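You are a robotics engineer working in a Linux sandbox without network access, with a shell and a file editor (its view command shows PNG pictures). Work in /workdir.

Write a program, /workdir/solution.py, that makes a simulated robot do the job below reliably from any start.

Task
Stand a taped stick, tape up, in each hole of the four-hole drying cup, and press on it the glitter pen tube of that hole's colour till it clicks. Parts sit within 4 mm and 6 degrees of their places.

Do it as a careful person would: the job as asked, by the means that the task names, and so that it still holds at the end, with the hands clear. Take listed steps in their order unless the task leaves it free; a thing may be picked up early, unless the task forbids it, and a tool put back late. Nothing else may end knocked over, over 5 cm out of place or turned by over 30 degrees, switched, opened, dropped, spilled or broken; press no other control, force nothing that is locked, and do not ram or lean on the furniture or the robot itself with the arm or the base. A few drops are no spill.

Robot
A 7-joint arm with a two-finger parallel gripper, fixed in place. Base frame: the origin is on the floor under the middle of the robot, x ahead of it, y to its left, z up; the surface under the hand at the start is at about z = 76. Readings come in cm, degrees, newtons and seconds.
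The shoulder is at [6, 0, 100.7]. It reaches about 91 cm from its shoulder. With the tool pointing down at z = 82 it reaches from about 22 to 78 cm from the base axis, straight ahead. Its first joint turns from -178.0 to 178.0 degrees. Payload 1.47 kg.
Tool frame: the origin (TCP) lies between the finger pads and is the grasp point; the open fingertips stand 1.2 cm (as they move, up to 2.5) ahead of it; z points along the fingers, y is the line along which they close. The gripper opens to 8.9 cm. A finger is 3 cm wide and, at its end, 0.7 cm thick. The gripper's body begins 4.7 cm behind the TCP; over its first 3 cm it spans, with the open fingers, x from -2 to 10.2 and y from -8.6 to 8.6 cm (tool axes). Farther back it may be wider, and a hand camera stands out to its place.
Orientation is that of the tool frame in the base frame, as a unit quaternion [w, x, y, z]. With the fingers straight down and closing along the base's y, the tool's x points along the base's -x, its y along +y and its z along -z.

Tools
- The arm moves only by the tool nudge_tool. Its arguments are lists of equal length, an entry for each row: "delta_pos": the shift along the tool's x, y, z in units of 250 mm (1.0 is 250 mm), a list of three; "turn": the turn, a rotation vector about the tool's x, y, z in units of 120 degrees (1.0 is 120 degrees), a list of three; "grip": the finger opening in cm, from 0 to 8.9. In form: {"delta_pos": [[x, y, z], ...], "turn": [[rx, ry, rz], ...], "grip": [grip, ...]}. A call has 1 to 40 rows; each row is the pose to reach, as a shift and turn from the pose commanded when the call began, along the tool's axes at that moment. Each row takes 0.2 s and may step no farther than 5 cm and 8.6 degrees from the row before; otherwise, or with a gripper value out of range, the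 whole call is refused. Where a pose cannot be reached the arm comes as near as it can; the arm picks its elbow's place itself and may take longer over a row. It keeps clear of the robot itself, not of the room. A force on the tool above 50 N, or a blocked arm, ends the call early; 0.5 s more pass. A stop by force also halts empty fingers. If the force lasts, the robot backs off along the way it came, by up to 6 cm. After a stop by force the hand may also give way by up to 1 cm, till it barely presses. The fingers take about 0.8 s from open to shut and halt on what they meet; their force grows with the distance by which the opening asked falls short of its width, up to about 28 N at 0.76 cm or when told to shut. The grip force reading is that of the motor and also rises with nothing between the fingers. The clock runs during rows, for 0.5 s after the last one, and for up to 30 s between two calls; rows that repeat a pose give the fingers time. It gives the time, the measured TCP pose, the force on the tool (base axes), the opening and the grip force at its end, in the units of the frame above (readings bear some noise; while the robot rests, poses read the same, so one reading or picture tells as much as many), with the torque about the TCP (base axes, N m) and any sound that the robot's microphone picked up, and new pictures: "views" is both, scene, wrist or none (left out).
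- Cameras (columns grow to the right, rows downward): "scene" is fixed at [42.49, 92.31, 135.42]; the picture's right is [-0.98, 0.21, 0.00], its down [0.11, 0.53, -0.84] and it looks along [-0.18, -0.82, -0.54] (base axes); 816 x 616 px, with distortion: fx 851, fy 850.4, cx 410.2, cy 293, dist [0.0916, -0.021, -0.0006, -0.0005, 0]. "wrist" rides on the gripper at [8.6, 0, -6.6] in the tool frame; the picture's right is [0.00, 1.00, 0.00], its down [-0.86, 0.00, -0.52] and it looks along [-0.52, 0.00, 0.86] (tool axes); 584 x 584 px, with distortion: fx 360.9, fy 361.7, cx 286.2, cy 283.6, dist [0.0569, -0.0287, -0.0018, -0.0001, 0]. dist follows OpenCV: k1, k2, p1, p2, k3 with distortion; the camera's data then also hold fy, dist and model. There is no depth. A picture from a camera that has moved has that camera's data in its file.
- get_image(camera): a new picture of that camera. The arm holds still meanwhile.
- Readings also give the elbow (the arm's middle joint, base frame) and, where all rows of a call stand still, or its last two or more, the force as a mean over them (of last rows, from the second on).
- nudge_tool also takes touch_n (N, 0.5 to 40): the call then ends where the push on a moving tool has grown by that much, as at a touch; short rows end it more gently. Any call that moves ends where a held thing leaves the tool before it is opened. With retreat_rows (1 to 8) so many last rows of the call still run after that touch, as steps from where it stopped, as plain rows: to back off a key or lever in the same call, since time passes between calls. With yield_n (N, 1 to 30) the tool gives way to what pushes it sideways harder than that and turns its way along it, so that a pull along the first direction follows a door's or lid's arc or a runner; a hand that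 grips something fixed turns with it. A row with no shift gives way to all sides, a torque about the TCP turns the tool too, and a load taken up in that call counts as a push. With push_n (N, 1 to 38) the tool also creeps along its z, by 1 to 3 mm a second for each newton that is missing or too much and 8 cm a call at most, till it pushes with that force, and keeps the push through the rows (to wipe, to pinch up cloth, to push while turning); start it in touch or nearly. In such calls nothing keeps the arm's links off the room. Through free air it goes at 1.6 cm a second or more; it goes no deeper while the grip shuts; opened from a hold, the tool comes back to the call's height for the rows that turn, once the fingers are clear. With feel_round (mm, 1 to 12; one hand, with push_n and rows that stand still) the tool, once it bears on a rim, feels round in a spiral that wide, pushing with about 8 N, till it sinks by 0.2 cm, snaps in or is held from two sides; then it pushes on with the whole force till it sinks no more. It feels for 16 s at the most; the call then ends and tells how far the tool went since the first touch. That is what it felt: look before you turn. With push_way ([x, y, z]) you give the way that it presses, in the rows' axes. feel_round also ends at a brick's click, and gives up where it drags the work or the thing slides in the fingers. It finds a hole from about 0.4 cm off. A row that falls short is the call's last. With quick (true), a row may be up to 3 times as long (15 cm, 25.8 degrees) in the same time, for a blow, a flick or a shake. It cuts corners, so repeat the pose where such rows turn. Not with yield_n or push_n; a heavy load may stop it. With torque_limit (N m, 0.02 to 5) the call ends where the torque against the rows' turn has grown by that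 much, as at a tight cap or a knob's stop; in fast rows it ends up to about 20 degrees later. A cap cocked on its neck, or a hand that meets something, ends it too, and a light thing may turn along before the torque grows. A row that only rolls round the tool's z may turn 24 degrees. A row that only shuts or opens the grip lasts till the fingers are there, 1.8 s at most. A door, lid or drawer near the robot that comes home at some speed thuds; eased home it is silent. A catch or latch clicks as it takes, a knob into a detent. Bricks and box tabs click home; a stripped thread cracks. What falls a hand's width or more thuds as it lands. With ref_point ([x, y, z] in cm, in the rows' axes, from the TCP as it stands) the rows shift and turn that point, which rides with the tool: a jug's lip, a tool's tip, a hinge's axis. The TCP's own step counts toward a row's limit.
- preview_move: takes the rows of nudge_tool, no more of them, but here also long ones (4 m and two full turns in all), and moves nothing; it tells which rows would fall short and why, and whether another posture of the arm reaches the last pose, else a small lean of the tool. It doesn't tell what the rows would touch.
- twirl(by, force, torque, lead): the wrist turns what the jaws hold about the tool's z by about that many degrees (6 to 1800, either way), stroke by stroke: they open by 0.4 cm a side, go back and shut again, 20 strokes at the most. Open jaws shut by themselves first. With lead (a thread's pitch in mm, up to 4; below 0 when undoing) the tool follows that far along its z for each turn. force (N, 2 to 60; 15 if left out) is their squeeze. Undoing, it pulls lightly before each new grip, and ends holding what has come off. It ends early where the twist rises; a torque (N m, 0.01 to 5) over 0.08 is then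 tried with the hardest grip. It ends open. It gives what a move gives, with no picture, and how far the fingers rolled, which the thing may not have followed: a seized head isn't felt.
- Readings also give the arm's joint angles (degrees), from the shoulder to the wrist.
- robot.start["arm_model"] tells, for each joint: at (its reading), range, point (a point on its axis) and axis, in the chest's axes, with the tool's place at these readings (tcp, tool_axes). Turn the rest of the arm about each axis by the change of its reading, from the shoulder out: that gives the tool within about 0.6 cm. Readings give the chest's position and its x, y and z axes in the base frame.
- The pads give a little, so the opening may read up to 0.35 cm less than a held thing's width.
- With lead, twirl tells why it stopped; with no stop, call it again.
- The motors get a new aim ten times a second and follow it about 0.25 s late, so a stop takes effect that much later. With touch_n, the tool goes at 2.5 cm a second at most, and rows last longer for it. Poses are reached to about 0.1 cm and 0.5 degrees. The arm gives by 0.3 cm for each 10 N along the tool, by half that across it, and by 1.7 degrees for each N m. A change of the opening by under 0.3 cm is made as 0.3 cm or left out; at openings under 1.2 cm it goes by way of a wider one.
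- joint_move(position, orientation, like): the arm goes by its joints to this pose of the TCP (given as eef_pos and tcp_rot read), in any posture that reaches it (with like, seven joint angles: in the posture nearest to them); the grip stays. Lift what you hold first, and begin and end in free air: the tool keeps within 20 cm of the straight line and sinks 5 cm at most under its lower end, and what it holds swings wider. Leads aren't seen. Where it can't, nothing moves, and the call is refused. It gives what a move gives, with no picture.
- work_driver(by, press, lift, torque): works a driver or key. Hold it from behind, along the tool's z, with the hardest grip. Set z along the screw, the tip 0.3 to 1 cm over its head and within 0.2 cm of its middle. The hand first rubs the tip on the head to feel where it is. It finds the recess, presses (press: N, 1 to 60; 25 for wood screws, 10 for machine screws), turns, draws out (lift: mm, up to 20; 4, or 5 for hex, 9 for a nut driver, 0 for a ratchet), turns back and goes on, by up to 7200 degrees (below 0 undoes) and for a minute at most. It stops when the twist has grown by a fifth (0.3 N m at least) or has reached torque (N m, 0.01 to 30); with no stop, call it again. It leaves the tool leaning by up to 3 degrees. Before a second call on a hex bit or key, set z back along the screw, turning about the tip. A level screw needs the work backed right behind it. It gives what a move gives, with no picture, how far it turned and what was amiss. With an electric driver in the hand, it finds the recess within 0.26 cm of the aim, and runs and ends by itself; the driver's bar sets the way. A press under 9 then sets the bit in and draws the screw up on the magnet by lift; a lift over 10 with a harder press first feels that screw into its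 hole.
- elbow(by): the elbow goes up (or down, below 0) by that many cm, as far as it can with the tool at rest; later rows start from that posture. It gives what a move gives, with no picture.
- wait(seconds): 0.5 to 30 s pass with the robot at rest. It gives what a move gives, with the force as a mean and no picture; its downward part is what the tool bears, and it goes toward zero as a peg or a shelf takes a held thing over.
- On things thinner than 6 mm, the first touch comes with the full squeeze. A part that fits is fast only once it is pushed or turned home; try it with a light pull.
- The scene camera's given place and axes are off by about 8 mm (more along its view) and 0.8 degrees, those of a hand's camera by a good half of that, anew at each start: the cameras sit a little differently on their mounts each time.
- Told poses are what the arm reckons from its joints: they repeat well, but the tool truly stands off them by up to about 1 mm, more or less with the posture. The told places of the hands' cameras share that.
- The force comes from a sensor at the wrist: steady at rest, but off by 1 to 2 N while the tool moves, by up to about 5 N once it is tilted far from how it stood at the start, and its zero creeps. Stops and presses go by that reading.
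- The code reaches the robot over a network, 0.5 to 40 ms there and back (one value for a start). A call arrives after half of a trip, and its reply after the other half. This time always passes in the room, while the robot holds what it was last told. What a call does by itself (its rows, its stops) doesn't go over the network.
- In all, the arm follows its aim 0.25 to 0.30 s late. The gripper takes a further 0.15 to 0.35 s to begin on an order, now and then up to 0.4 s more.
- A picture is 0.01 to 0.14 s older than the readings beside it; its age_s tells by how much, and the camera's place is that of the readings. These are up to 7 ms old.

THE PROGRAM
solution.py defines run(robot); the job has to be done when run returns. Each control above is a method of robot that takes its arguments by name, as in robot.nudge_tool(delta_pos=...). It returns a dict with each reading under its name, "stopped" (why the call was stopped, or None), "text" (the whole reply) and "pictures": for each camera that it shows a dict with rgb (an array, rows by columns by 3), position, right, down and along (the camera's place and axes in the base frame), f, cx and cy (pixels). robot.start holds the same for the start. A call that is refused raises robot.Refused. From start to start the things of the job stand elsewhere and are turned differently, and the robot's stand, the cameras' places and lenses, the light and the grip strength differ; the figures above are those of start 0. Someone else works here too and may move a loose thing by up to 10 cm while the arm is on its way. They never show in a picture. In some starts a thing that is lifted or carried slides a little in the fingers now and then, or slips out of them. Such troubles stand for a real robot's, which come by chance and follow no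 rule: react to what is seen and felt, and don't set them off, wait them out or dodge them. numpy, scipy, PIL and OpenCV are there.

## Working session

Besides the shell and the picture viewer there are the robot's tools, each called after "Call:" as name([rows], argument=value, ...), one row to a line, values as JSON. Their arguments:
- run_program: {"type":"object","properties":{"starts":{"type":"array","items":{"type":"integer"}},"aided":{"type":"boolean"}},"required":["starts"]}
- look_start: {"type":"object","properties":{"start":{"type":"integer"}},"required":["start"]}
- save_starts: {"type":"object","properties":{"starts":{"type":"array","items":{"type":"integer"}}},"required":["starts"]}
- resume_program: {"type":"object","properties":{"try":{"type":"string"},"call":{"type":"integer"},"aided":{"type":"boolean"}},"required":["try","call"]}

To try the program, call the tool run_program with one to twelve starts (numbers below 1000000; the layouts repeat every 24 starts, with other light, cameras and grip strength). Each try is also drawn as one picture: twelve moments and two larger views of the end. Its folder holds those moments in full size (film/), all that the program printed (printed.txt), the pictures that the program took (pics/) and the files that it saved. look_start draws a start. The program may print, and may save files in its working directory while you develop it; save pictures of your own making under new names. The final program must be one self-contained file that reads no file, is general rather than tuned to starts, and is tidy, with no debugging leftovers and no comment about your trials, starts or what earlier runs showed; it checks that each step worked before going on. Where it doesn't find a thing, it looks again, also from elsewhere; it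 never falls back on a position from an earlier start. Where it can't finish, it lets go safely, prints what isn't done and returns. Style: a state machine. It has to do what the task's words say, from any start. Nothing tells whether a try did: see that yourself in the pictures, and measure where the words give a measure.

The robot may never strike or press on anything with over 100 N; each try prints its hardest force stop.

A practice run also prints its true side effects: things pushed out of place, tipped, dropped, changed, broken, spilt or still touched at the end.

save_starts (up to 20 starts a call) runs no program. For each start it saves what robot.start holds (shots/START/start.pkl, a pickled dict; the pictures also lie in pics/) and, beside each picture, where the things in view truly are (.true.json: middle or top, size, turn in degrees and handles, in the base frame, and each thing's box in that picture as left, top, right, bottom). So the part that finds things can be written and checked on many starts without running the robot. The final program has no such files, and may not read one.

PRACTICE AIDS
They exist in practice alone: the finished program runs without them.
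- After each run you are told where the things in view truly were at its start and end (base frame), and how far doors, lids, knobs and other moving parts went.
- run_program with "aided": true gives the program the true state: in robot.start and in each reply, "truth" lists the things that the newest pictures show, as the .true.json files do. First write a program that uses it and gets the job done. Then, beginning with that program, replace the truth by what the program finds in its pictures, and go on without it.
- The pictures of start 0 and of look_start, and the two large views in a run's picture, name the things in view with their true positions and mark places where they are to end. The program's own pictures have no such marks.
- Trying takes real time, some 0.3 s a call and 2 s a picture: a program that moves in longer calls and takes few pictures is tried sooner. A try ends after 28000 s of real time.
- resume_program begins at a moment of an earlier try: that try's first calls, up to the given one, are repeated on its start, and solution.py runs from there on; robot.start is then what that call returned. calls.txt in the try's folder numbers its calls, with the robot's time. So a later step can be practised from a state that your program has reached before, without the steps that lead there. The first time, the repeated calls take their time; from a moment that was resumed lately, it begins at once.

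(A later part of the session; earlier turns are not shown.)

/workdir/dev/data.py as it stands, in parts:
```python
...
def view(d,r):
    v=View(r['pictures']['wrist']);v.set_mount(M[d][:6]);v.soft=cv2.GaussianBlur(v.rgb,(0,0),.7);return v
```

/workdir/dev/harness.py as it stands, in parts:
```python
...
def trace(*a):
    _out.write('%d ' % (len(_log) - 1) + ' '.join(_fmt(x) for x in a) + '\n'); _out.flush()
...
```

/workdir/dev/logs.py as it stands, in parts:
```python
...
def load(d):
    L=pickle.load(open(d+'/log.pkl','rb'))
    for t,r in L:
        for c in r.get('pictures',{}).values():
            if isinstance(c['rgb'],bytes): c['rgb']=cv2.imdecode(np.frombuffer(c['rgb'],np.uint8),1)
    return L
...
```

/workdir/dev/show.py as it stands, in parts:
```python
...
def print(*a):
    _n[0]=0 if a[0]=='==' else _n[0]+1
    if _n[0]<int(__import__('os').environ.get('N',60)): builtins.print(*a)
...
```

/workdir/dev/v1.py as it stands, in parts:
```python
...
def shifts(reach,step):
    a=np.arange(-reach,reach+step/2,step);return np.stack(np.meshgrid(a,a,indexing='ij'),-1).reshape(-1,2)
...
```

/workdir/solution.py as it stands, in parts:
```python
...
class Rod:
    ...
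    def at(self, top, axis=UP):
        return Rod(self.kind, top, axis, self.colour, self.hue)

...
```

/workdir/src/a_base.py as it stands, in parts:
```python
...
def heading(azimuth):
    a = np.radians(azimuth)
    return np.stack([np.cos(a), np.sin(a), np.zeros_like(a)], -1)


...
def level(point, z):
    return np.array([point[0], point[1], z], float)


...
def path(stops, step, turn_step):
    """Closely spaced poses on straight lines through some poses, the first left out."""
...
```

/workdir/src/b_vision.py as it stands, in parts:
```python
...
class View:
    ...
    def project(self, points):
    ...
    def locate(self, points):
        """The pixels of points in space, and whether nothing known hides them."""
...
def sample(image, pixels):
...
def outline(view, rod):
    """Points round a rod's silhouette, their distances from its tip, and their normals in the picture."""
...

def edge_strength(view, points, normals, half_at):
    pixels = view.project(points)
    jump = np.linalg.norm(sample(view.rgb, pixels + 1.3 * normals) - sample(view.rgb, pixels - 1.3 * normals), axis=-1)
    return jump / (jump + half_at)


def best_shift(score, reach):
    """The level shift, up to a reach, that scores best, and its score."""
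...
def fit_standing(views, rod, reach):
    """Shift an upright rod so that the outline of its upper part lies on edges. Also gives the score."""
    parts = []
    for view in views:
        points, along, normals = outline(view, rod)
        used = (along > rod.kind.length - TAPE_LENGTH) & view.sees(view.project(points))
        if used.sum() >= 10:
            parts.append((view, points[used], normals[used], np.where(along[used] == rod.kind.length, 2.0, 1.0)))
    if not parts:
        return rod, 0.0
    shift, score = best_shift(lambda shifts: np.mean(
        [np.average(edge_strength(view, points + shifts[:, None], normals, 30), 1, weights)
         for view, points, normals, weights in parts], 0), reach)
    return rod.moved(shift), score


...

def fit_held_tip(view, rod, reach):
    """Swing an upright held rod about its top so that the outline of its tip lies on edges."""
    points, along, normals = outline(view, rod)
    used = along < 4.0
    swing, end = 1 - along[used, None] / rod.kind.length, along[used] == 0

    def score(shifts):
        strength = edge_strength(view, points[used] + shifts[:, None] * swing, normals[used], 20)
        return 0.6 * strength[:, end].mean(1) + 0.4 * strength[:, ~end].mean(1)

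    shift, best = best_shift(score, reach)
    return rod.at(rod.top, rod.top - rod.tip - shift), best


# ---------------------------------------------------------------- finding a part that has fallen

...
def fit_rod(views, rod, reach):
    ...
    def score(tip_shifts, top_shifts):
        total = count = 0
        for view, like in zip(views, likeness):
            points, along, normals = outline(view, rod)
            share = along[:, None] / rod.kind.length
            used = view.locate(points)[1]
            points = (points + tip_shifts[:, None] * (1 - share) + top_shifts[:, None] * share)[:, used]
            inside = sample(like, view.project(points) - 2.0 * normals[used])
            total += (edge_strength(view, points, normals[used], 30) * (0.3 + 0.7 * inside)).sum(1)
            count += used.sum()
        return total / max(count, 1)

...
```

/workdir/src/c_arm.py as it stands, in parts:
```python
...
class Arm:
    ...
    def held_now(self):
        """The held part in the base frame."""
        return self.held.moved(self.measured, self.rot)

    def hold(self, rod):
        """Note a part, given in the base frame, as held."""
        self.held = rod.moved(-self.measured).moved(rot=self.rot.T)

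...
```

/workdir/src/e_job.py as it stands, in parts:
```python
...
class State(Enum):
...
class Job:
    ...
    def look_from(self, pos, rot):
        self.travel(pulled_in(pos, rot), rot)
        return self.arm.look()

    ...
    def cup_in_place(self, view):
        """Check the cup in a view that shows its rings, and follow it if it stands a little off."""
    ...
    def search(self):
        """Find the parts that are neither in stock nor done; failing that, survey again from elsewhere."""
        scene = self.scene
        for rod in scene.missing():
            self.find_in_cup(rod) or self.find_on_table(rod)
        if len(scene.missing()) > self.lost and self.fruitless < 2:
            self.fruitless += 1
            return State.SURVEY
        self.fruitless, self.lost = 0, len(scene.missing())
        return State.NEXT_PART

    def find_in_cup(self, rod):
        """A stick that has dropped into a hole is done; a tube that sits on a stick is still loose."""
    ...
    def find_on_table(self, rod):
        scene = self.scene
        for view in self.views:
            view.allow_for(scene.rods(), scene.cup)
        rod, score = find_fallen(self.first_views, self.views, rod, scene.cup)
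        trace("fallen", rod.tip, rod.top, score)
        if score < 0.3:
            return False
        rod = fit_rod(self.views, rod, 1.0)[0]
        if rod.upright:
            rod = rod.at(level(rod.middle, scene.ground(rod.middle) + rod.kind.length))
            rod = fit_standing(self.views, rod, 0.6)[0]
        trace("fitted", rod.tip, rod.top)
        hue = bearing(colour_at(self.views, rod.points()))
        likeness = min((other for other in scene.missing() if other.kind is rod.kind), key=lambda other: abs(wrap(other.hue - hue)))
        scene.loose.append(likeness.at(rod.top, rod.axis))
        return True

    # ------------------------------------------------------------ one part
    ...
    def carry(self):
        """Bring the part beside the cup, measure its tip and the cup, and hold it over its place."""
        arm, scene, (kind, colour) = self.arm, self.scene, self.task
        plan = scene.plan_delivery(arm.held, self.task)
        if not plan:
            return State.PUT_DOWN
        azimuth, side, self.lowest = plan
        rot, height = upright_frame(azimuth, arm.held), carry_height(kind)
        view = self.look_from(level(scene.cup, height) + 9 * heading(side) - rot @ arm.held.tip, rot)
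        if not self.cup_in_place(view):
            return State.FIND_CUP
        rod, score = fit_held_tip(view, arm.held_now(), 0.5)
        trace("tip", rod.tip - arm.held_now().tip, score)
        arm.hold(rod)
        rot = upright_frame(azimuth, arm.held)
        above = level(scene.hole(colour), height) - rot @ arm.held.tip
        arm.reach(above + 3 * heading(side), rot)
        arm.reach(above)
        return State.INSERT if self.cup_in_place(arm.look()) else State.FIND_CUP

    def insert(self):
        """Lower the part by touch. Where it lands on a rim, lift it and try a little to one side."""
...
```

```bash
cd /workdir && python - <<'E'
import re
p='src/e_job.py'; s=open(p).read()
s=s.replace("""        trace("fallen", rod.tip, rod.top, score)
        if score < 0.3:""","""        trace("fallen", rod.tip, rod.top, score)
        if score < 0.55:""")
s=s.replace("""            self.find_in_cup(rod) or self.find_on_table(rod)
""","""            if not self.find_in_cup(rod):
                self.find_on_table(rod)
""")
s=s.replace("""        if score < 0.55:
            return False
""","""        if score < 0.55:
            return
""")
s=s.replace("""        scene.loose.append(likeness.at(rod.top, rod.axis))
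        return True
""","""        scene.loose.append(likeness.at(rod.top, rod.axis))
""")
open(p,'w').write(s)
E
cat dev/build.py dev/mk.sh dev/hook_drop.py dev/show.py dev/harness.py; python dev/build.py dev && wc -l solution.py
```

```text
"""build.py dev [hook] | final"""
import sys,glob,re
src=''.join(open(f).read() for f in sorted(glob.glob('/workdir/src/*.py')))
if sys.argv[1]=='dev':
    h=open('/workdir/dev/harness.py').read()
    if len(sys.argv)>2: h=h.replace('#HOOK',open(sys.argv[2]).read())
    open('/workdir/solution.py','w').write(src+h)
else:
    src=''.join(l for l in src.splitlines(True) if not l.strip().startswith('trace('))
    if sys.argv[1]=='final': open('/workdir/solution.py','w').write(src)
open('/workdir/dev/sol.py','w').write(''.join(open(f).read() for f in sorted(glob.glob('/workdir/src/*.py')))+"\nTR=[False]\ndef trace(*a):\n    if TR[0]: print(*a)\n")
#!/bin/bash
# mk.sh 'WANT expression'
cd /workdir
{ echo "SEED = None"; echo "def WANT(j): return $1"; cat dev/hook_drop.py; } > /tmp/h.py
python dev/build.py dev /tmp/h.py
# practice only: lets chosen parts go at a random row of the carry
import inspect as _inspect
_rng = np.random.default_rng(int(abs(_time.time() * 1000)) % 2 ** 31 if SEED is None else SEED)
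_plan = {}
def _drop_call(s, **kw):
    j = _job; r = s._r
    key = j.task
    stack = [f.function for f in _inspect.stack()[:8]]
    if j.arm.held and 'carry' in stack and WANT(j):
        if key not in _plan: _plan[key] = int(_rng.integers(2, 24))
        n = len(kw['grip'])
        if 0 <= _plan[key] < n and 'touch_n' not in kw:
            k = _plan[key]; _plan[key] = -1
            kw = {a: list(kw[a][:k + 1]) for a in ('delta_pos', 'turn', 'grip')}
            kw['grip'][-1] = 2.4
            r.nudge_tool(views='none', **kw)
            out = r.nudge_tool(delta_pos=[[0, 0, 0]], turn=[[0, 0, 0]], grip=[0], views='none')
            out['stopped'] = 'HOOK: the held thing left the tool'
            s._note('nudge_tool', kw, out); return out
        if _plan[key] >= n: _plan[key] -= n
    out = r.nudge_tool(**kw); s._note('nudge_tool', kw, out); return out
_Spy.nudge_tool = _drop_call
import builtins
_n=[0]
def print(*a):
    _n[0]=0 if a[0]=='==' else _n[0]+1
    if _n[0]<int(__import__('os').environ.get('N',60)): builtins.print(*a)
"""show.py rundir... : brief story of runs, with truth beside the fits"""
import sys,re,pickle,numpy as np
np.set_printoptions(precision=2,suppress=True,linewidth=200)
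full='-v' in sys.argv
for d in [a for a in sys.argv[1:] if a[0]!='-']:
    print('==',d); L=pickle.load(open(d+'/log.pkl','rb')); task=''; odd=False
    for l in open(d+'/out.txt'):
        w=l.split()
        if not w or not w[0].isdigit(): print(l.rstrip()[:160]); continue
        k=int(w[0]); l=l.rstrip()
        if w[1]=='STATE':
            task=' '.join(w[3:])
            if w[2]=='PICK_FALLEN': odd=True; print(k,'PICK_FALLEN',task)
            if w[2]=='NEXT_PART': odd=False
            if w[2] in('PUT_DOWN','VERIFY') or (w[2]=='FIND_CUP' and k): print(l)
            continue
        if w[1]=='fallen':
            sc=w[-1]
            if float(sc)<0.3: print(k,'nothing',sc)
            continue
        if w[1] in('fitted','examined'):
            v=[float(x) for x in re.findall(r'-?\d+\.\d*',l)]; mid=(np.array(v[:3])+v[3:6])/2
            T=[t for n,r in L[max(0,k-12):k+1] for t in r.get('truth',[]) if t['name'] in('taped stick','glitter pen tube')]
            t=min(T[::-1],key=lambda t:np.linalg.norm(t['centre']-mid)); ax=np.array(v[3:6])-v[:3]
            print(k,w[1],mid.round(1),sc if w[1]=='fitted' else w[-1],'| err',mid-t['centre'],'az %.0f tilt %.1f'%(np.degrees(np.arctan2(ax[1],ax[0])),np.degrees(np.arccos(ax[2]/np.linalg.norm(ax)))),'true yaw',t['yaw'],'tilt',t['tilt']); continue
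        if w[1]=='TROUBLE': print(k,'!',l[len(w[0])+9:][:40],task); continue
        if full or w[1] in('ERROR','END') or (w[1]=='EVENT' and 'HOOK' not in l) or (odd and w[1] not in('delivery','cup','standing','slot','loose','side')) or (w[1]=='probe' and 'False' in l) or (w[1]=='pressed' and 'False' in l): print(l[:150])
    print(open(d+'/printed.txt').read().strip().split('\n')[-1])


# ======== development harness ========
import pickle as _pickle, traceback as _tb, time as _time
np.set_printoptions(precision=2, suppress=True, linewidth=200)
_out = open('out.txt', 'w'); _log = []
def _fmt(a):
    if isinstance(a, (float, np.floating)): return '%.2f' % a
    return str(a).replace('np.float64', '').replace('np.float32', '').replace('array', '')
def trace(*a):
    _out.write('%d ' % (len(_log) - 1) + ' '.join(_fmt(x) for x in a) + '\n'); _out.flush()
class _Spy:
    def __init__(s, robot):
        s._r = robot; s.start = robot.start; s.Refused = robot.Refused; s._note('start', {}, robot.start)
    def _note(s, name, kw, r):
        c = dict(r); c['pictures'] = {k: dict(p, rgb=cv2.imencode('.png', p['rgb'])[1].tobytes()) for k, p in r.get('pictures', {}).items()}
        c['_kw'] = {k: v for k, v in kw.items() if k not in ('delta_pos', 'turn', 'grip')}
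        _log.append((name, c))
        h = [l for l in r['text'].split('\n') if l.startswith('heard')]
        if (r.get('stopped') and 'touch_n' not in kw) or (h and 'snap' not in h[0]): trace('EVENT', r.get('stopped'), h, r.get('eef_pos'))
    def __getattr__(s, name):
        def call(**kw):
            _before(s, name, kw)
            r = getattr(s._r, name)(**kw); s._note(name, kw, r); return r
        return call
def _before(spy, name, kw): pass
def _make(spy): return Job(spy)
#HOOK
def run(robot):
    global _job
    spy = _Spy(robot); t0 = _time.process_time()
    try:
        _job = _make(spy); _job.run()
    except Exception as e:
        trace('ERROR', _tb.format_exc()); print('ERROR', repr(e))
    finally:
        trace('END clock', _log[-1][1].get('clock'), 'cpu', _time.process_time() - t0)
        _pickle.dump(_log, open('log.pkl', 'wb'))
1387 solution.py
```

Call:
run_program(starts=[2,3,5,6], aided=true)

```text
start 2: the program ran to its end; ended at 376 s after 268 calls; force stops 0; side effects: none; picture: runs/013_start2/film.png
truly, at the start (base frame, cm): four-hole drying cup middle [49.1, 33.6, 81.6], turned 13.0 degrees; taped stick middle [36.2, 53.9, 84.8], turned -71.0 degrees; taped stick middle [37.6, 49.9, 84.8], turned -71.0 degrees; taped stick middle [39.0, 45.9, 84.8], turned -71.0 degrees; taped stick middle [40.4, 42.0, 84.8], turned -71.0 degrees; glitter pen tube middle [65.5, 19.2, 84.8], turned -68.0 degrees; glitter pen tube middle [62.3, 27.0, 84.8], turned -68.0 degrees; glitter pen tube middle [67.1, 15.3, 84.8], turned -68.0 degrees; glitter pen tube middle [63.9, 23.1, 84.8], turned -68.0 degrees; stick block middle [38.3, 47.9, 77.8], turned -71.0 degrees
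truly, at the end (base frame, cm): four-hole drying cup middle [49.1, 33.6, 81.6], turned 13.0 degrees; taped stick middle [46.5, 35.2, 86.4], turned -105.0 degrees; taped stick middle [50.6, 36.0, 86.4], turned -105.0 degrees; taped stick middle [47.5, 31.1, 86.4], turned -98.0 degrees; taped stick middle [51.5, 32.0, 86.4], turned -86.0 degrees; glitter pen tube middle [46.5, 35.2, 98.7], turned 14.0 degrees; glitter pen tube middle [50.6, 36.0, 98.7], turned -50.0 degrees; glitter pen tube middle [51.5, 32.0, 98.7], turned -47.0 degrees; glitter pen tube middle [47.5, 31.1, 98.7], turned -53.0 degrees; peg block middle [64.7, 21.1, 78.3], turned -68.0 degrees
truly, parts that move: scale tare button slides from 0 (shut) to 2 (open) mm: -0 at the start, -0 to -0 on the way, -0 at the end
All four sticks stand in the cup, each with its tube on.

start 3: the program ran to its end; ended at 398 s after 272 calls; force stops 0; side effects: none; picture: runs/013_start3/film.png
truly, at the start (base frame, cm): four-hole drying cup middle [54.8, 45.6, 81.6], turned 167.0 degrees; taped stick middle [34.8, 57.9, 84.8], turned -47.0 degrees; taped stick middle [37.6, 54.9, 84.8], turned -47.0 degrees; taped stick middle [40.5, 51.8, 84.8], turned -47.0 degrees; taped stick middle [43.3, 48.7, 84.8], turned -47.0 degrees; glitter pen tube middle [70.1, 26.1, 84.8], turned -32.0 degrees; glitter pen tube middle [62.9, 30.5, 84.8], turned -32.0 degrees; glitter pen tube middle [73.7, 23.9, 84.8], turned -32.0 degrees; glitter pen tube middle [66.5, 28.3, 84.8], turned -32.0 degrees
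truly, at the end (base frame, cm): four-hole drying cup middle [54.8, 45.6, 81.6], turned 167.0 degrees; taped stick middle [53.2, 48.0, 86.4], turned -64.0 degrees; taped stick middle [52.3, 44.0, 86.4], turned -63.0 degrees; taped stick middle [57.2, 47.1, 86.4], turned -61.0 degrees; taped stick middle [56.3, 43.1, 86.4], turned -60.0 degrees; glitter pen tube middle [56.3, 43.1, 98.7], turned -43.0 degrees; glitter pen tube middle [52.3, 44.0, 98.7], turned -16.0 degrees; glitter pen tube middle [53.2, 48.0, 98.7], turned 24.0 degrees; glitter pen tube middle [57.2, 47.1, 98.7], turned -59.0 degrees; peg block middle [68.3, 27.2, 78.3], turned -32.0 degrees
truly, parts that move: scale tare button slides from 0 (shut) to 2 (open) mm: -0 at the start, -0 to -0 on the way, -0 at the end
All four sticks stand in the cup, each with its tube on.

start 5: the program ran to its end; ended at 414 s after 285 calls; force stops 0; side effects: none; picture: runs/013_start5/film.png
truly, at the start (base frame, cm): four-hole drying cup middle [40.1, 36.5, 81.6], turned -131.0 degrees; taped stick middle [23.0, 54.1, 84.8], turned -23.0 degrees; taped stick middle [26.9, 52.4, 84.8], turned -23.0 degrees; taped stick middle [30.7, 50.7, 84.8], turned -23.0 degrees; taped stick middle [34.6, 49.1, 84.8], turned -23.0 degrees; glitter pen tube middle [59.4, 25.5, 84.8], turned -55.0 degrees; glitter pen tube middle [54.5, 32.3, 84.8], turned -55.0 degrees; glitter pen tube middle [61.8, 22.1, 84.8], turned -55.0 degrees; glitter pen tube middle [56.9, 28.9, 84.8], turned -55.0 degrees; peg block middle [58.2, 27.2, 78.3], turned -55.0 degrees; stick block middle [28.8, 51.6, 77.8], turned -23.0 degrees
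truly, at the end (base frame, cm): four-hole drying cup middle [40.1, 36.5, 81.6], turned -131.0 degrees; taped stick middle [39.9, 39.4, 86.4], turned -48.0 degrees; taped stick middle [37.1, 36.3, 86.4], turned -42.0 degrees; taped stick middle [42.9, 36.8, 86.4], turned -47.0 degrees; taped stick middle [40.2, 33.6, 86.4], turned -38.0 degrees; glitter pen tube middle [42.9, 36.8, 98.7], turned 71.0 degrees; glitter pen tube middle [40.2, 33.6, 98.7], turned -29.0 degrees; glitter pen tube middle [37.1, 36.3, 98.7], turned -57.0 degrees; glitter pen tube middle [39.8, 39.4, 98.7], turned 25.0 degrees; peg block middle [58.1, 27.3, 78.3], turned -55.0 degrees
truly, parts that move: scale tare button slides from 0 (shut) to 2 (open) mm: -0 at the start, -0 to -0 on the way, -0 at the end
INSERT: the part met nothing where it should have come to rest
All four sticks stand in the cup, each with its tube on.

start 6: the program ran to its end; ended at 395 s after 272 calls; force stops 0; side effects: none; picture: runs/013_start6/film.png
truly, at the start (base frame, cm): four-hole drying cup middle [53.1, 35.7, 81.6], turned 161.0 degrees; taped stick middle [38.9, 55.9, 84.8], turned -63.0 degrees; taped stick middle [40.8, 52.2, 84.8], turned -63.0 degrees; taped stick middle [42.8, 48.4, 84.8], turned -63.0 degrees; taped stick middle [44.7, 44.7, 84.8], turned -63.0 degrees; glitter pen tube middle [74.2, 25.2, 84.8], turned -32.0 degrees; glitter pen tube middle [67.1, 29.7, 84.8], turned -32.0 degrees; glitter pen tube middle [77.8, 23.0, 84.8], turned -32.0 degrees; glitter pen tube middle [70.7, 27.5, 84.8], turned -32.0 degrees
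truly, at the end (base frame, cm): four-hole drying cup middle [53.1, 35.7, 81.6], turned 161.0 degrees; taped stick middle [51.8, 38.3, 86.4], turned -82.0 degrees; taped stick middle [50.5, 34.4, 86.4], turned -80.0 degrees; taped stick middle [55.7, 36.9, 86.4], turned -77.0 degrees; taped stick middle [54.3, 33.1, 86.4], turned -76.0 degrees; glitter pen tube middle [54.4, 33.1, 98.7], turned -48.0 degrees; glitter pen tube middle [50.5, 34.4, 98.7], turned -20.0 degrees; glitter pen tube middle [51.8, 38.3, 98.7], turned 20.0 degrees; glitter pen tube middle [55.7, 36.9, 98.7], turned -79.0 degrees; peg block middle [72.6, 26.3, 78.3], turned -32.0 degrees
truly, parts that move: scale tare button slides from 0 (shut) to 2 (open) mm: -0 at the start, -0 to -0 on the way, -0 at the end
All four sticks stand in the cup, each with its tube on.
```

```bash
cd /workdir && python dev/show.py runs/013_*; grep -n -B12 -A28 TROUBLE runs/013_start5/out.txt | cut -c1-170; grep -A9 VERIFY runs/013_start*/out.txt | grep standing | cut -c1-150
```

```text
== runs/013_start2
254 STATE VERIFY None
268 END clock 376.20 cpu 6.32
All four sticks stand in the cup, each with its tube on.
== runs/013_start3
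258 STATE VERIFY None
272 END clock 398.20 cpu 5.53
All four sticks stand in the cup, each with its tube on.
== runs/013_start5
244 probe [0. 0. 0.] False [42.89 36.74 94.68] [0.5, 0.0, 0.9]
247 probe [0.25 0.   0.  ] False [43.12 36.81 94.68] [0.4, -0.3, 1.1]
251 ! the part met nothing where it should hav ('tube', 'teal')
271 STATE VERIFY None
285 END clock 413.70 cpu 6.74
All four sticks stand in the cup, each with its tube on.
== runs/013_start6
258 STATE VERIFY None
272 END clock 394.90 cpu 5.91
All four sticks stand in the cup, each with its tube on.
132-228 standing [59.31 25.56 91.8 ] 0.80 179.01 174.48 [1]
133-231 standing [59.34 25.55 91.8 ] 0.75 178.18 174.48 [1]
134-235 STATE CARRY ('tube', 'teal')
135-235 delivery 30.00 0 0.51
136-238 cup [-0.03  0.05 -0.  ] 0.88 1.00
137-238 tip [-0.03 -0.56  0.01] 0.62
138-241 cup [-0.02 -0.06  0.05] 0.39 0.75
139-241 STATE INSERT ('tube', 'teal')
140-244 probe [0. 0. 0.] False [42.89 36.74 94.68] [0.5, 0.0, 0.9]
141-247 probe [0.25 0.   0.  ] False [43.12 36.81 94.68] [0.4, -0.3, 1.1]
142-250 probe [0.13 0.22 0.  ] True [43.   36.99 93.71] [0.4, -0.1, -0.3]
143-251 inserted False -0.73 [0.5, 0.2, 0.0]
144:251 TROUBLE the part met nothing where it should have come to rest
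145-251 STATE RECOVER ('tube', 'teal')
146-252 STATE CARRY ('tube', 'teal')
147-252 delivery 105.00 0 0.42
148-255 cup [ 0.04 -0.03  0.02] 0.85 1.00
149-255 tip [-0.5   0.19  0.01] 0.71
150-258 cup [-0.01 -0.   -0.03] 0.81 1.00
151-258 STATE INSERT ('tube', 'teal')
152-261 probe [0. 0. 0.] True [42.96 36.67 93.66] [0.2, -0.1, -0.4]
153-262 inserted True 0.12 [-0.1, -0.4, 1.2]
154-262 STATE PRESS ('tube', 'teal')
155-265 pressed True 15.70
156-266 STATE RELEASE ('tube', 'teal')
157-271 standing [ 42.93  36.84 105.7 ] 0.80 175.82 174.48 [1]
158-271 STATE NEXT_PART ('tube', 'teal')
159-271 STATE VERIFY None
160-285 cup [-0.05 -0.01  0.03] 0.78 1.00
161-285 standing [ 37.05  36.28 105.7 ] 0.73 0.96 0.74 [1 1]
162-285 standing [ 40.16  33.62 105.7 ] 0.73 28.30 31.94 [1 1]
163-285 standing [ 39.84  39.4  105.7 ] 0.78 52.56 55.14 [1 1]
164-285 standing [ 42.9   36.81 105.7 ] 0.78 177.05 174.48 [1 1]
165-285 END clock 413.70 cpu 6.74
runs/013_start2/out.txt-268 standing [ 51.42  32.   105.7 ] 0.73 0.83 0.47 [1 1]
runs/013_start2/out.txt-268 standing [ 50.5   36.09 105.7 ] 0.80 18.91 20.27 [1 1]
runs/013_start2/out.txt-268 standing [ 47.39  31.15 105.7 ] 0.72 50.09 46.51 [1 1]
runs/013_start2/out.txt-268 standing [ 46.44  35.21 105.7 ] 0.60 170.85 165.70 [1 1]
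runs/013_start3/out.txt-272 standing [ 53.3   47.99 105.7 ] 0.68 -0.49 -0.16 [1 1]
runs/013_start3/out.txt-272 standing [ 52.35  44.01 105.7 ] 0.65 19.44 17.00 [1 1]
runs/013_start3/out.txt-272 standing [ 57.3   47.11 105.7 ] 0.77 43.74 45.34 [1 1]
runs/013_start3/out.txt-272 standing [ 56.38  43.03 105.7 ] 0.70 170.67 172.36 [1 1]
runs/013_start5/out.txt-285 standing [ 37.05  36.28 105.7 ] 0.73 0.96 0.74 [1 1]
runs/013_start5/out.txt-285 standing [ 40.16  33.62 105.7 ] 0.73 28.30 31.94 [1 1]
runs/013_start5/out.txt-285 standing [ 39.84  39.4  105.7 ] 0.78 52.56 55.14 [1 1]
runs/013_start5/out.txt-285 standing [ 42.9   36.81 105.7 ] 0.78 177.05 174.48 [1 1]
runs/013_start6/out.txt-272 standing [ 51.92  38.24 105.7 ] 0.73 -0.09 1.19 [1 1]
runs/013_start6/out.txt-272 standing [ 50.54  34.34 105.7 ] 0.74 24.53 34.05 [1 1]
runs/013_start6/out.txt-272 standing [ 55.83  36.83 105.7 ] 0.79 49.99 51.14 [1 1]
runs/013_start6/out.txt-272 standing [ 54.48  33.06 105.7 ] 0.74 170.72 170.69 [1 1]
```

```bash
cd /workdir && cat dev/logs.py; grep -h " tip " runs/013_start*/out.txt | tr '\n' ';' | cut -c1-2500; python - <<'E'
import sys; sys.path.insert(0,'dev')
import pickle,cv2,numpy as np
L=pickle.load(open('runs/013_start5/log.pkl','rb'))
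ims=[]
for k in (238,241,255,258):
    r=L[k][1]; p=r['pictures']['wrist']
    im=cv2.imdecode(np.frombuffer(p['rgb'],np.uint8),-1)[...,::-1]
    ims.append(cv2.resize(im[130:430,140:440],None,fx=2,fy=2,interpolation=cv2.INTER_CUBIC))
    print(k,r['eef_pos'],r['width'],[ (t['centre'],t['tilt']) for t in r['truth'] if t['name']=='glitter pen tube'])
cv2.imwrite('tmp/a.png',np.vstack([np.hstack(ims[:2]),np.hstack(ims[2:])]))
E
```

```text
import pickle,cv2,numpy as np
def load(d):
    L=pickle.load(open(d+'/log.pkl','rb'))
    for t,r in L:
        for c in r.get('pictures',{}).values():
            if isinstance(c['rgb'],bytes): c['rgb']=cv2.imdecode(np.frombuffer(c['rgb'],np.uint8),1)
    return L
def sheet(ims,cols,path):
    h,w=ims[0].shape[:2];rows=(len(ims)+cols-1)//cols
    W=np.zeros((rows*h,cols*w,3),np.uint8)
    for k,i in enumerate(ims): W[(k//cols)*h:(k//cols+1)*h,(k%cols)*w:(k%cols+1)*w]=i
    cv2.imwrite(path,W[...,::-1])
44 tip [ 0.07 -0.    0.  ] 0.86;70 tip [0.1  0.13 0.  ] 0.86;96 tip [ 0.07 -0.06  0.  ] 0.81;122 tip [0.01 0.01 0.  ] 0.82;148 tip [-0.03 -0.03  0.  ] 0.51;178 tip [-0.06 -0.03  0.  ] 0.56;208 tip [-0.09 -0.02  0.  ] 0.63;238 tip [-0.09  0.02  0.  ] 0.51;44 tip [ 0.07 -0.    0.  ] 0.84;70 tip [ 0.08 -0.02  0.  ] 0.82;96 tip [ 0.05 -0.02  0.  ] 0.83;122 tip [0.01 0.02 0.  ] 0.84;148 tip [ 0.04 -0.08  0.  ] 0.38;179 tip [ 0.02 -0.08  0.  ] 0.47;210 tip [ 0.05 -0.02  0.  ] 0.52;241 tip [0.04 0.05 0.  ] 0.37;44 tip [0.04 0.02 0.  ] 0.88;70 tip [ 0.07 -0.    0.  ] 0.88;96 tip [0.05 0.07 0.  ] 0.88;122 tip [-0.05  0.05  0.  ] 0.88;148 tip [-0.08 -0.02  0.  ] 0.68;178 tip [-0.11 -0.05  0.  ] 0.72;208 tip [-0.02  0.02  0.  ] 0.71;238 tip [-0.03 -0.56  0.01] 0.62;255 tip [-0.5   0.19  0.01] 0.71;44 tip [ 0.07 -0.09  0.  ] 0.87;70 tip [0.1  0.04 0.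  ] 0.87;96 tip [ 0.07 -0.    0.  ] 0.87;122 tip [0.05 0.01 0.  ] 0.87;148 tip [ 0.01 -0.    0.  ] 0.75;179 tip [-0.05 -0.11  0.  ] 0.74;210 tip [-0.05 -0.06  0.  ] 0.74;241 tip [-0.03 -0.03  0.  ] 0.71;
238 [47.89, 32.17, 109.59] 1.2 [([47.9, 32.3, 103.8], 0), ([40.2, 33.6, 98.7], 0), ([37.1, 36.3, 98.7], 0), ([39.9, 39.4, 98.7], 0)]
241 [42.71, 36.69, 109.64] 1.2 [([42.8, 37.0, 103.9], 2), ([40.2, 33.6, 98.7], 0), ([37.1, 36.3, 98.7], 0), ([39.9, 39.4, 98.7], 0)]
255 [47.95, 32.24, 109.63] 1.2 [([47.7, 32.4, 103.9], 2), ([40.2, 33.6, 98.7], 0), ([37.1, 36.3, 98.7], 0), ([39.9, 39.4, 98.7], 0)]
258 [42.98, 36.59, 109.67] 1.2 [([42.9, 36.7, 103.9], 0), ([40.2, 33.6, 98.7], 0), ([37.1, 36.3, 98.7], 0), ([39.9, 39.4, 98.7], 0)]
```

View /workdir/tmp/a.png

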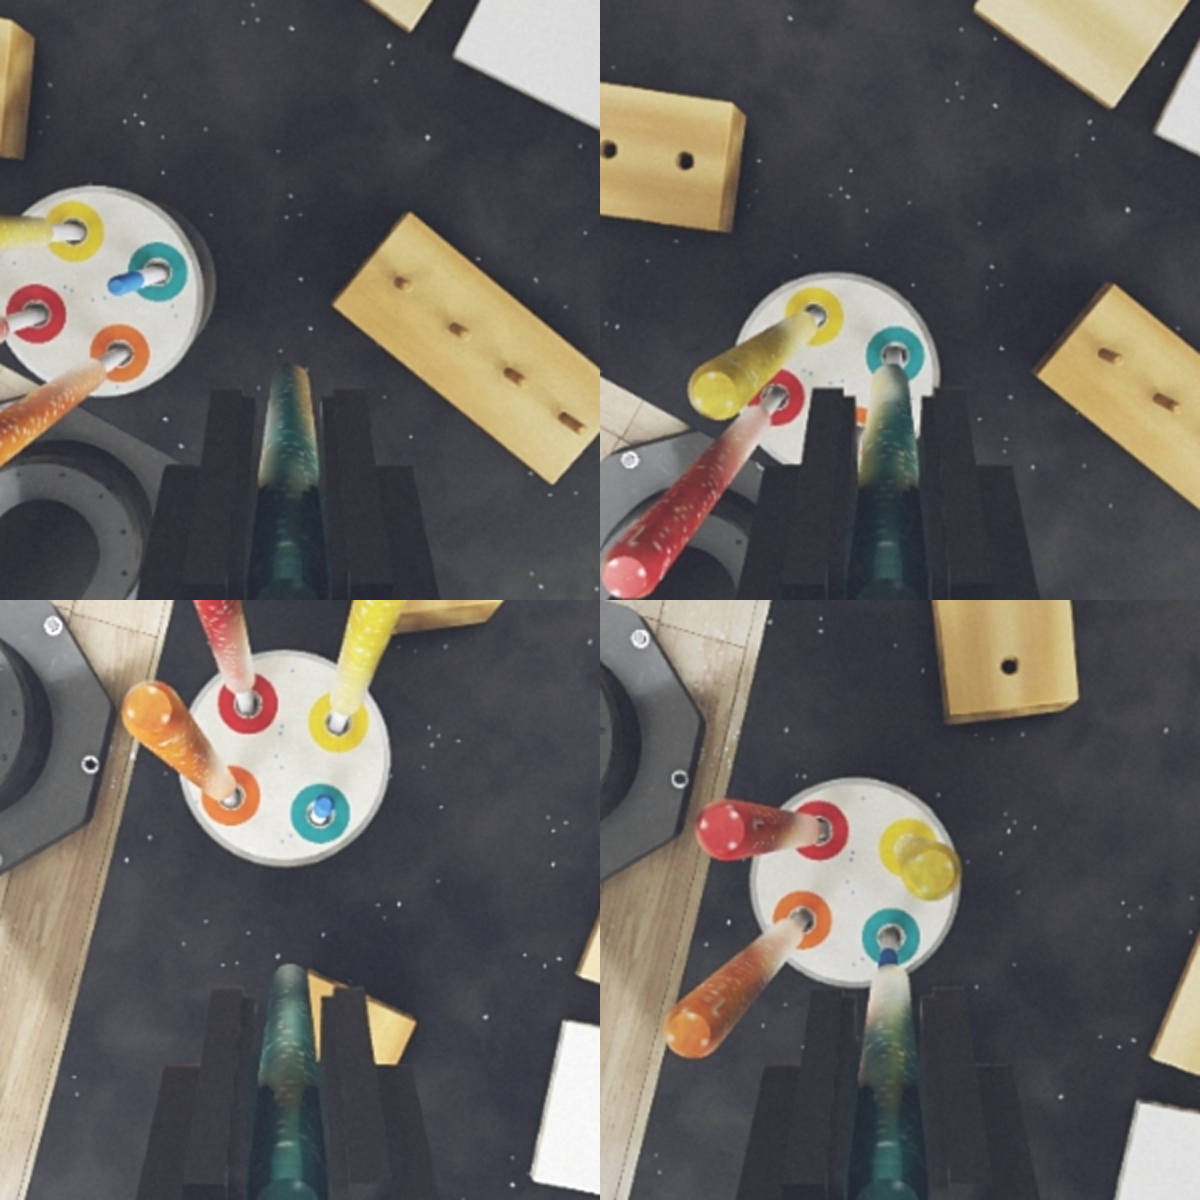

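```bash
cd /workdir && python - <<'E'
p='src/b_vision.py'; s=open(p).read()
s=s.replace('''def edge_strength(view, points, normals, half_at):
    pixels = view.project(points)
''','''def edge_strength(view, pixels, normals, half_at):
''')
s=s.replace("edge_strength(view, points + shifts[:, None], normals, 30)","edge_strength(view, view.project(points + shifts[:, None]), normals, 30)")
old=s[s.index("def fit_held_tip"):s.index("# ---------------------------------------------------------------- finding a part that has fallen")]
new='''def fit_held_tip(views, rod, reach):
    """Swing an upright held rod about its top till its tip lies on edges that all views share."""
    last = views[-1]
    points, along, normals = outline(last, rod)
    used = along < 4.0
    swing, end = 1 - along[used, None] / rod.kind.length, along[used] == 0

    def score(shifts):
        pixels = last.project(points[used] + shifts[:, None] * swing)
        strength = np.min([edge_strength(view, pixels, normals[used], 20) for view in views], 0)
        return 0.6 * strength[:, end].mean(1) + 0.4 * strength[:, ~end].mean(1) - 0.15 * (shifts ** 2).sum(1)

    shift, best = best_shift(score, reach)
    trace("tip", shift, best, last.project(rod.tip), last.locate(rod.tip)[1])
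    return rod.at(rod.top, rod.top - rod.tip - shift) if best > 0.25 and last.locate(rod.tip)[1] else rod


'''
s=s.replace(old,new)
s=s.replace('''            points = (points + tip_shifts[:, None] * (1 - share) + top_shifts[:, None] * share)[:, used]
            inside = sample(like, view.project(points) - 2.0 * normals[used])
            total += (edge_strength(view, points, normals[used], 30) * (0.3 + 0.7 * inside)).sum(1)
''','''            pixels = view.project((points + tip_shifts[:, None] * (1 - share) + top_shifts[:, None] * share)[:, used])
            inside = sample(like, pixels - 2.0 * normals[used])
            total += (edge_strength(view, pixels, normals[used], 30) * (0.3 + 0.7 * inside)).sum(1)
''')
open(p,'w').write(s)
p='src/e_job.py'; s=open(p).read()
s=s.replace('''        view = self.look_from(level(scene.cup, height) + 9 * heading(side) - rot @ arm.held.tip, rot)
        if not self.cup_in_place(view):
            return State.FIND_CUP
        rod, score = fit_held_tip(view, arm.held_now(), 0.5)
        trace("tip", rod.tip - arm.held_now().tip, score)
        arm.hold(rod)
''','''        views = [self.look_from(level(scene.cup, height) + off * heading(side) - rot @ arm.held.tip, rot) for off in (12, 8.5)]
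        if not self.cup_in_place(views[-1]):
            return State.FIND_CUP
        arm.hold(fit_held_tip(views, arm.held_now(), 0.6))
''')
open(p,'w').write(s)
E
dev/mk.sh 'j.task[0] is TUBE or len(j.scene.placed) in (0, 3)'
```

```text
(no output)
```

Call:
run_program(starts=[7,8,9,10], aided=true)

```text
start 7: the program ran to its end; ended at 1246 s after 719 calls; force stops 0; side effects: dry stick on the floor; picture: runs/014_start7/film.png
truly, at the start (base frame, cm): four-hole drying cup middle [45.7, 35.5, 81.6], turned 71.0 degrees; taped stick middle [30.6, 52.6, 84.8], turned -46.0 degrees; taped stick middle [33.6, 49.6, 84.8], turned -46.0 degrees; taped stick middle [36.5, 46.6, 84.8], turned -46.0 degrees; taped stick middle [39.5, 43.6, 84.8], turned -46.0 degrees; glitter pen tube middle [64.5, 17.7, 84.8], turned -32.0 degrees; glitter pen tube middle [57.4, 22.2, 84.8], turned -32.0 degrees; glitter pen tube middle [68.1, 15.4, 84.8], turned -32.0 degrees; glitter pen tube middle [61.0, 19.9, 84.8], turned -32.0 degrees; peg block middle [62.8, 18.8, 78.3], turned -32.0 degrees; stick block middle [35.0, 48.1, 77.8], turned -46.0 degrees
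truly, at the end (base frame, cm): four-hole drying cup middle [45.6, 35.4, 81.6], turned 70.0 degrees; taped stick middle [43.0, 34.1, 86.4], turned -64.0 degrees; taped stick middle [48.2, 36.6, 86.4], turned -61.0 degrees; taped stick middle [46.9, 32.7, 86.4], turned -85.0 degrees; glitter pen tube middle [48.1, 20.4, 76.6], turned -130.0 degrees; glitter pen tube middle [57.4, 22.1, 84.8], turned -33.0 degrees; glitter pen tube middle [48.2, 36.6, 98.7], turned -70.0 degrees; glitter pen tube middle [46.8, 32.7, 98.7], turned 55.0 degrees; peg block middle [62.7, 18.7, 78.3], turned -33.0 degrees
truly, parts that move: scale tare button slides from 0 (shut) to 2 (open) mm: -0 at the start, -0 to -0 on the way, -0 at the end
CARRY: the part slipped out of the fingers
CARRY: the part slipped out of the fingers
PICK_FALLEN: the fallen part does not show from near by
PICK_FALLEN: the fallen part does not show from near by
PICK_FALLEN: the fallen part does not show from near by
PICK_FALLEN: the fingers did not close on the part
PICK_FALLEN: the fallen part does not show from near by
CARRY: the part slipped out of the fingers
PUT_DOWN: there is no clear way for the hand
CARRY: there is no clear way for the hand
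CARRY: there is no clear way for the hand
CARRY: there is no clear way for the hand
CARRY: there is no clear way for the hand
CARRY: the part slipped out of the fingers
CARRY: the part slipped out of the fingers
CARRY: the part slipped out of the fingers
PICK_FALLEN: the hand did not get to its place
Not done: stick of the orange hole, tube of the orange hole, tube of the teal hole

start 8: the program ran to its end; ended at 1675 s after 875 calls; force stops 0; side effects: none; picture: runs/014_start8/film.png
truly, at the start (base frame, cm): four-hole drying cup middle [46.7, 46.6, 81.6], turned 169.0 degrees; taped stick middle [27.0, 60.5, 84.8], turned -40.0 degrees; taped stick middle [30.2, 57.9, 84.8], turned -40.0 degrees; taped stick middle [33.4, 55.2, 84.8], turned -40.0 degrees; taped stick middle [36.7, 52.5, 84.8], turned -40.0 degrees; glitter pen tube middle [65.0, 36.1, 84.8], turned -23.0 degrees; glitter pen tube middle [57.3, 39.4, 84.8], turned -23.0 degrees; glitter pen tube middle [68.9, 34.5, 84.8], turned -23.0 degrees; glitter pen tube middle [61.1, 37.8, 84.8], turned -23.0 degrees
truly, at the end (base frame, cm): four-hole drying cup middle [46.7, 46.6, 81.6], turned 169.0 degrees; taped stick middle [44.3, 44.9, 86.4], turned -57.0 degrees; taped stick middle [49.0, 48.2, 86.4], turned -59.0 degrees; taped stick middle [48.3, 44.3, 86.4], turned -57.0 degrees; taped stick middle [45.0, 49.0, 86.4], turned 66.0 degrees; glitter pen tube middle [48.3, 44.3, 98.7], turned -116.0 degrees; glitter pen tube middle [55.6, 52.0, 76.6], turned -175.0 degrees; glitter pen tube middle [58.4, 41.4, 84.8], turned 15.0 degrees; glitter pen tube middle [56.0, 41.3, 82.3], turned 61.0 degrees; peg block middle [63.0, 36.9, 78.3], turned -23.0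 degrees
truly, parts that move: scale tare button slides from 0 (shut) to 2 (open) mm: -0 at the start, -0 to -0 on the way, -0 at the end
CARRY: the part slipped out of the fingers
PICK_FALLEN: the part slipped out of the fingers
PUT_DOWN: the part slipped out of the fingers
CARRY: the part slipped out of the fingers
CARRY: the part slipped out of the fingers
PICK: there is no room to take hold of the part
PICK: there is no room to take hold of the part
CARRY: the part slipped out of the fingers
PICK_FALLEN: there is no room to take hold of the fallen part
PICK_FALLEN: there is no room to take hold of the fallen part
CARRY: the part slipped out of the fingers
PICK_FALLEN: there is no room to take hold of the fallen part
PICK_FALLEN: the hand did not get to its place
CARRY: the part slipped out of the fingers
PICK: the part is not where it was
PICK: the part is not where it was
PICK: the part is not where it was
PICK_FALLEN: there is no room to take hold of the fallen part
PICK_FALLEN: there is no room to take hold of the fallen part
PICK_FALLEN: there is no room to take hold of the fallen part
PICK_FALLEN: the hand did not get to its place
PICK_FALLEN: there is no room to take hold of the fallen part
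PICK_FALLEN: there is no room to take hold of the fallen part
Not done: tube of the red hole, tube of the orange hole, tube of the yellow hole

start 9: the program ran to its end; ended at 922 s after 524 calls; force stops 0; side effects: none; picture: runs/014_start9/film.png
truly, at the start (base frame, cm): four-hole drying cup middle [50.5, 49.4, 81.6], turned -157.0 degrees; taped stick middle [27.5, 54.4, 84.8], turned -46.0 degrees; taped stick middle [30.5, 51.4, 84.8], turned -46.0 degrees; taped stick middle [33.4, 48.3, 84.8], turned -46.0 degrees; taped stick middle [36.3, 45.3, 84.8], turned -46.0 degrees; glitter pen tube middle [67.7, 29.9, 84.8], turned -24.0 degrees; glitter pen tube middle [60.0, 33.3, 84.8], turned -24.0 degrees; glitter pen tube middle [71.6, 28.2, 84.8], turned -24.0 degrees; glitter pen tube middle [63.9, 31.6, 84.8], turned -24.0 degrees; stick block middle [31.9, 49.8, 77.8], turned -46.0 degrees
truly, at the end (base frame, cm): four-hole drying cup middle [50.5, 49.4, 81.6], turned -157.0 degrees; taped stick middle [27.5, 54.4, 84.8], turned -46.0 degrees; taped stick middle [30.5, 51.4, 84.8], turned -46.0 degrees; taped stick middle [47.2, 57.5, 76.4], turned -33.0 degrees; taped stick middle [53.2, 48.3, 86.4], turned -57.0 degrees; glitter pen tube middle [57.9, 47.5, 76.6], turned -175.0 degrees; glitter pen tube middle [60.0, 33.3, 84.8], turned -24.0 degrees; glitter pen tube middle [71.6, 28.2, 84.8], turned -24.0 degrees; glitter pen tube middle [63.9, 31.6, 84.8], turned -24.0 degrees; peg block middle [65.8, 30.8, 78.3], turned -24.0 degrees; tile coaster middle [71.4, 48.1, 76.4], turned -41.0 degrees
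truly, parts that move: scale tare button slides from 0 (shut) to 2 (open) mm: -0 at the start, -0 to -0 on the way, -0 at the end
CARRY: the part slipped out of the fingers
PICK: there is no room to take hold of the part
PICK: there is no room to take hold of the part
PICK: there is no room to take hold of the part
PICK: there is no room to take hold of the part
PICK: there is no room to take hold of the part
PICK: there is no room to take hold of the part
PICK: there is no room to take hold of the part
PICK: there is no room to take hold of the part
PICK: there is no room to take hold of the part
PICK: there is no room to take hold of the part
PICK: there is no room to take hold of the part
PICK: there is no room to take hold of the part
PICK: there is no room to take hold of the part
PICK: there is no room to take hold of the part
PICK: there is no room to take hold of the part
PICK: there is no room to take hold of the part
PICK: there is no room to take hold of the part
PICK: there is no room to take hold of the part
CARRY: the part slipped out of the fingers
PICK_FALLEN: there is no room to take hold of the fallen part
PICK_FALLEN: there is no room to take hold of the fallen part
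PICK_FALLEN: there is no room to take hold of the fallen part
PICK_FALLEN: there is no room to take hold of the fallen part
PICK_FALLEN: there is no room to take hold of the fallen part
Not done: stick of the red hole, stick of the orange hole, stick of the yellow hole, tube of the red hole, tube of the orange hole, tube of the yellow hole, tube of the teal hole

start 10: the program ran to its end; ended at 494 s after 308 calls; force stops 0; side effects: none; picture: runs/014_start10/film.png
truly, at the start (base frame, cm): four-hole drying cup middle [37.6, 37.8, 81.6], turned -81.0 degrees; taped stick middle [35.6, 57.7, 84.8], turned -48.0 degrees; taped stick middle [38.4, 54.6, 84.8], turned -48.0 degrees; taped stick middle [41.2, 51.5, 84.8], turned -48.0 degrees; taped stick middle [44.1, 48.4, 84.8], turned -48.0 degrees; glitter pen tube middle [56.3, 24.2, 84.8], turned -62.0 degrees; glitter pen tube middle [52.4, 31.6, 84.8], turned -62.0 degrees; glitter pen tube middle [58.3, 20.5, 84.8], turned -62.0 degrees; glitter pen tube middle [54.3, 27.9, 84.8], turned -62.0 degrees; peg block middle [55.3, 26.1, 78.3], turned -62.0 degrees; stick block middle [39.8, 53.1, 77.8], turned -48.0 degrees
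truly, at the end (base frame, cm): four-hole drying cup middle [37.6, 37.8, 81.6], turned -81.0 degrees; taped stick middle [39.2, 40.2, 86.4], turned 114.0 degrees; taped stick middle [35.2, 39.5, 86.5], turned -38.0 degrees; taped stick middle [39.9, 36.1, 86.4], turned -72.0 degrees; taped stick middle [35.8, 35.5, 86.4], turned -59.0 degrees; glitter pen tube middle [56.3, 24.2, 84.8], turned -62.0 degrees; glitter pen tube middle [52.4, 31.6, 84.8], turned -62.0 degrees; glitter pen tube middle [44.0, 22.4, 76.6], turned -89.0 degrees; glitter pen tube middle [35.1, 39.4, 98.7], turned 15.0 degrees; peg block middle [55.3, 26.1, 78.3], turned -62.0 degrees; stick block middle [39.9, 53.0, 77.8], turned -48.0 degrees
truly, parts that move: scale tare button slides from 0 (shut) to 2 (open) mm: -0 at the start, -0 to -0 on the way, -0 at the end
CARRY: the part slipped out of the fingers
CARRY: the part slipped out of the fingers
CARRY: the part slipped out of the fingers
CARRY: the part slipped out of the fingers
SURVEY: the hand did not get to its place
SURVEY: the hand did not get to its place
SURVEY: the hand did not get to its place
SURVEY: the hand did not get to its place
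SURVEY: the hand did not get to its place
SURVEY: the hand did not get to its place
SURVEY: the hand did not get to its place
SURVEY: the hand did not get to its place
Not done: tube of the red hole, tube of the orange hole, tube of the teal hole
```

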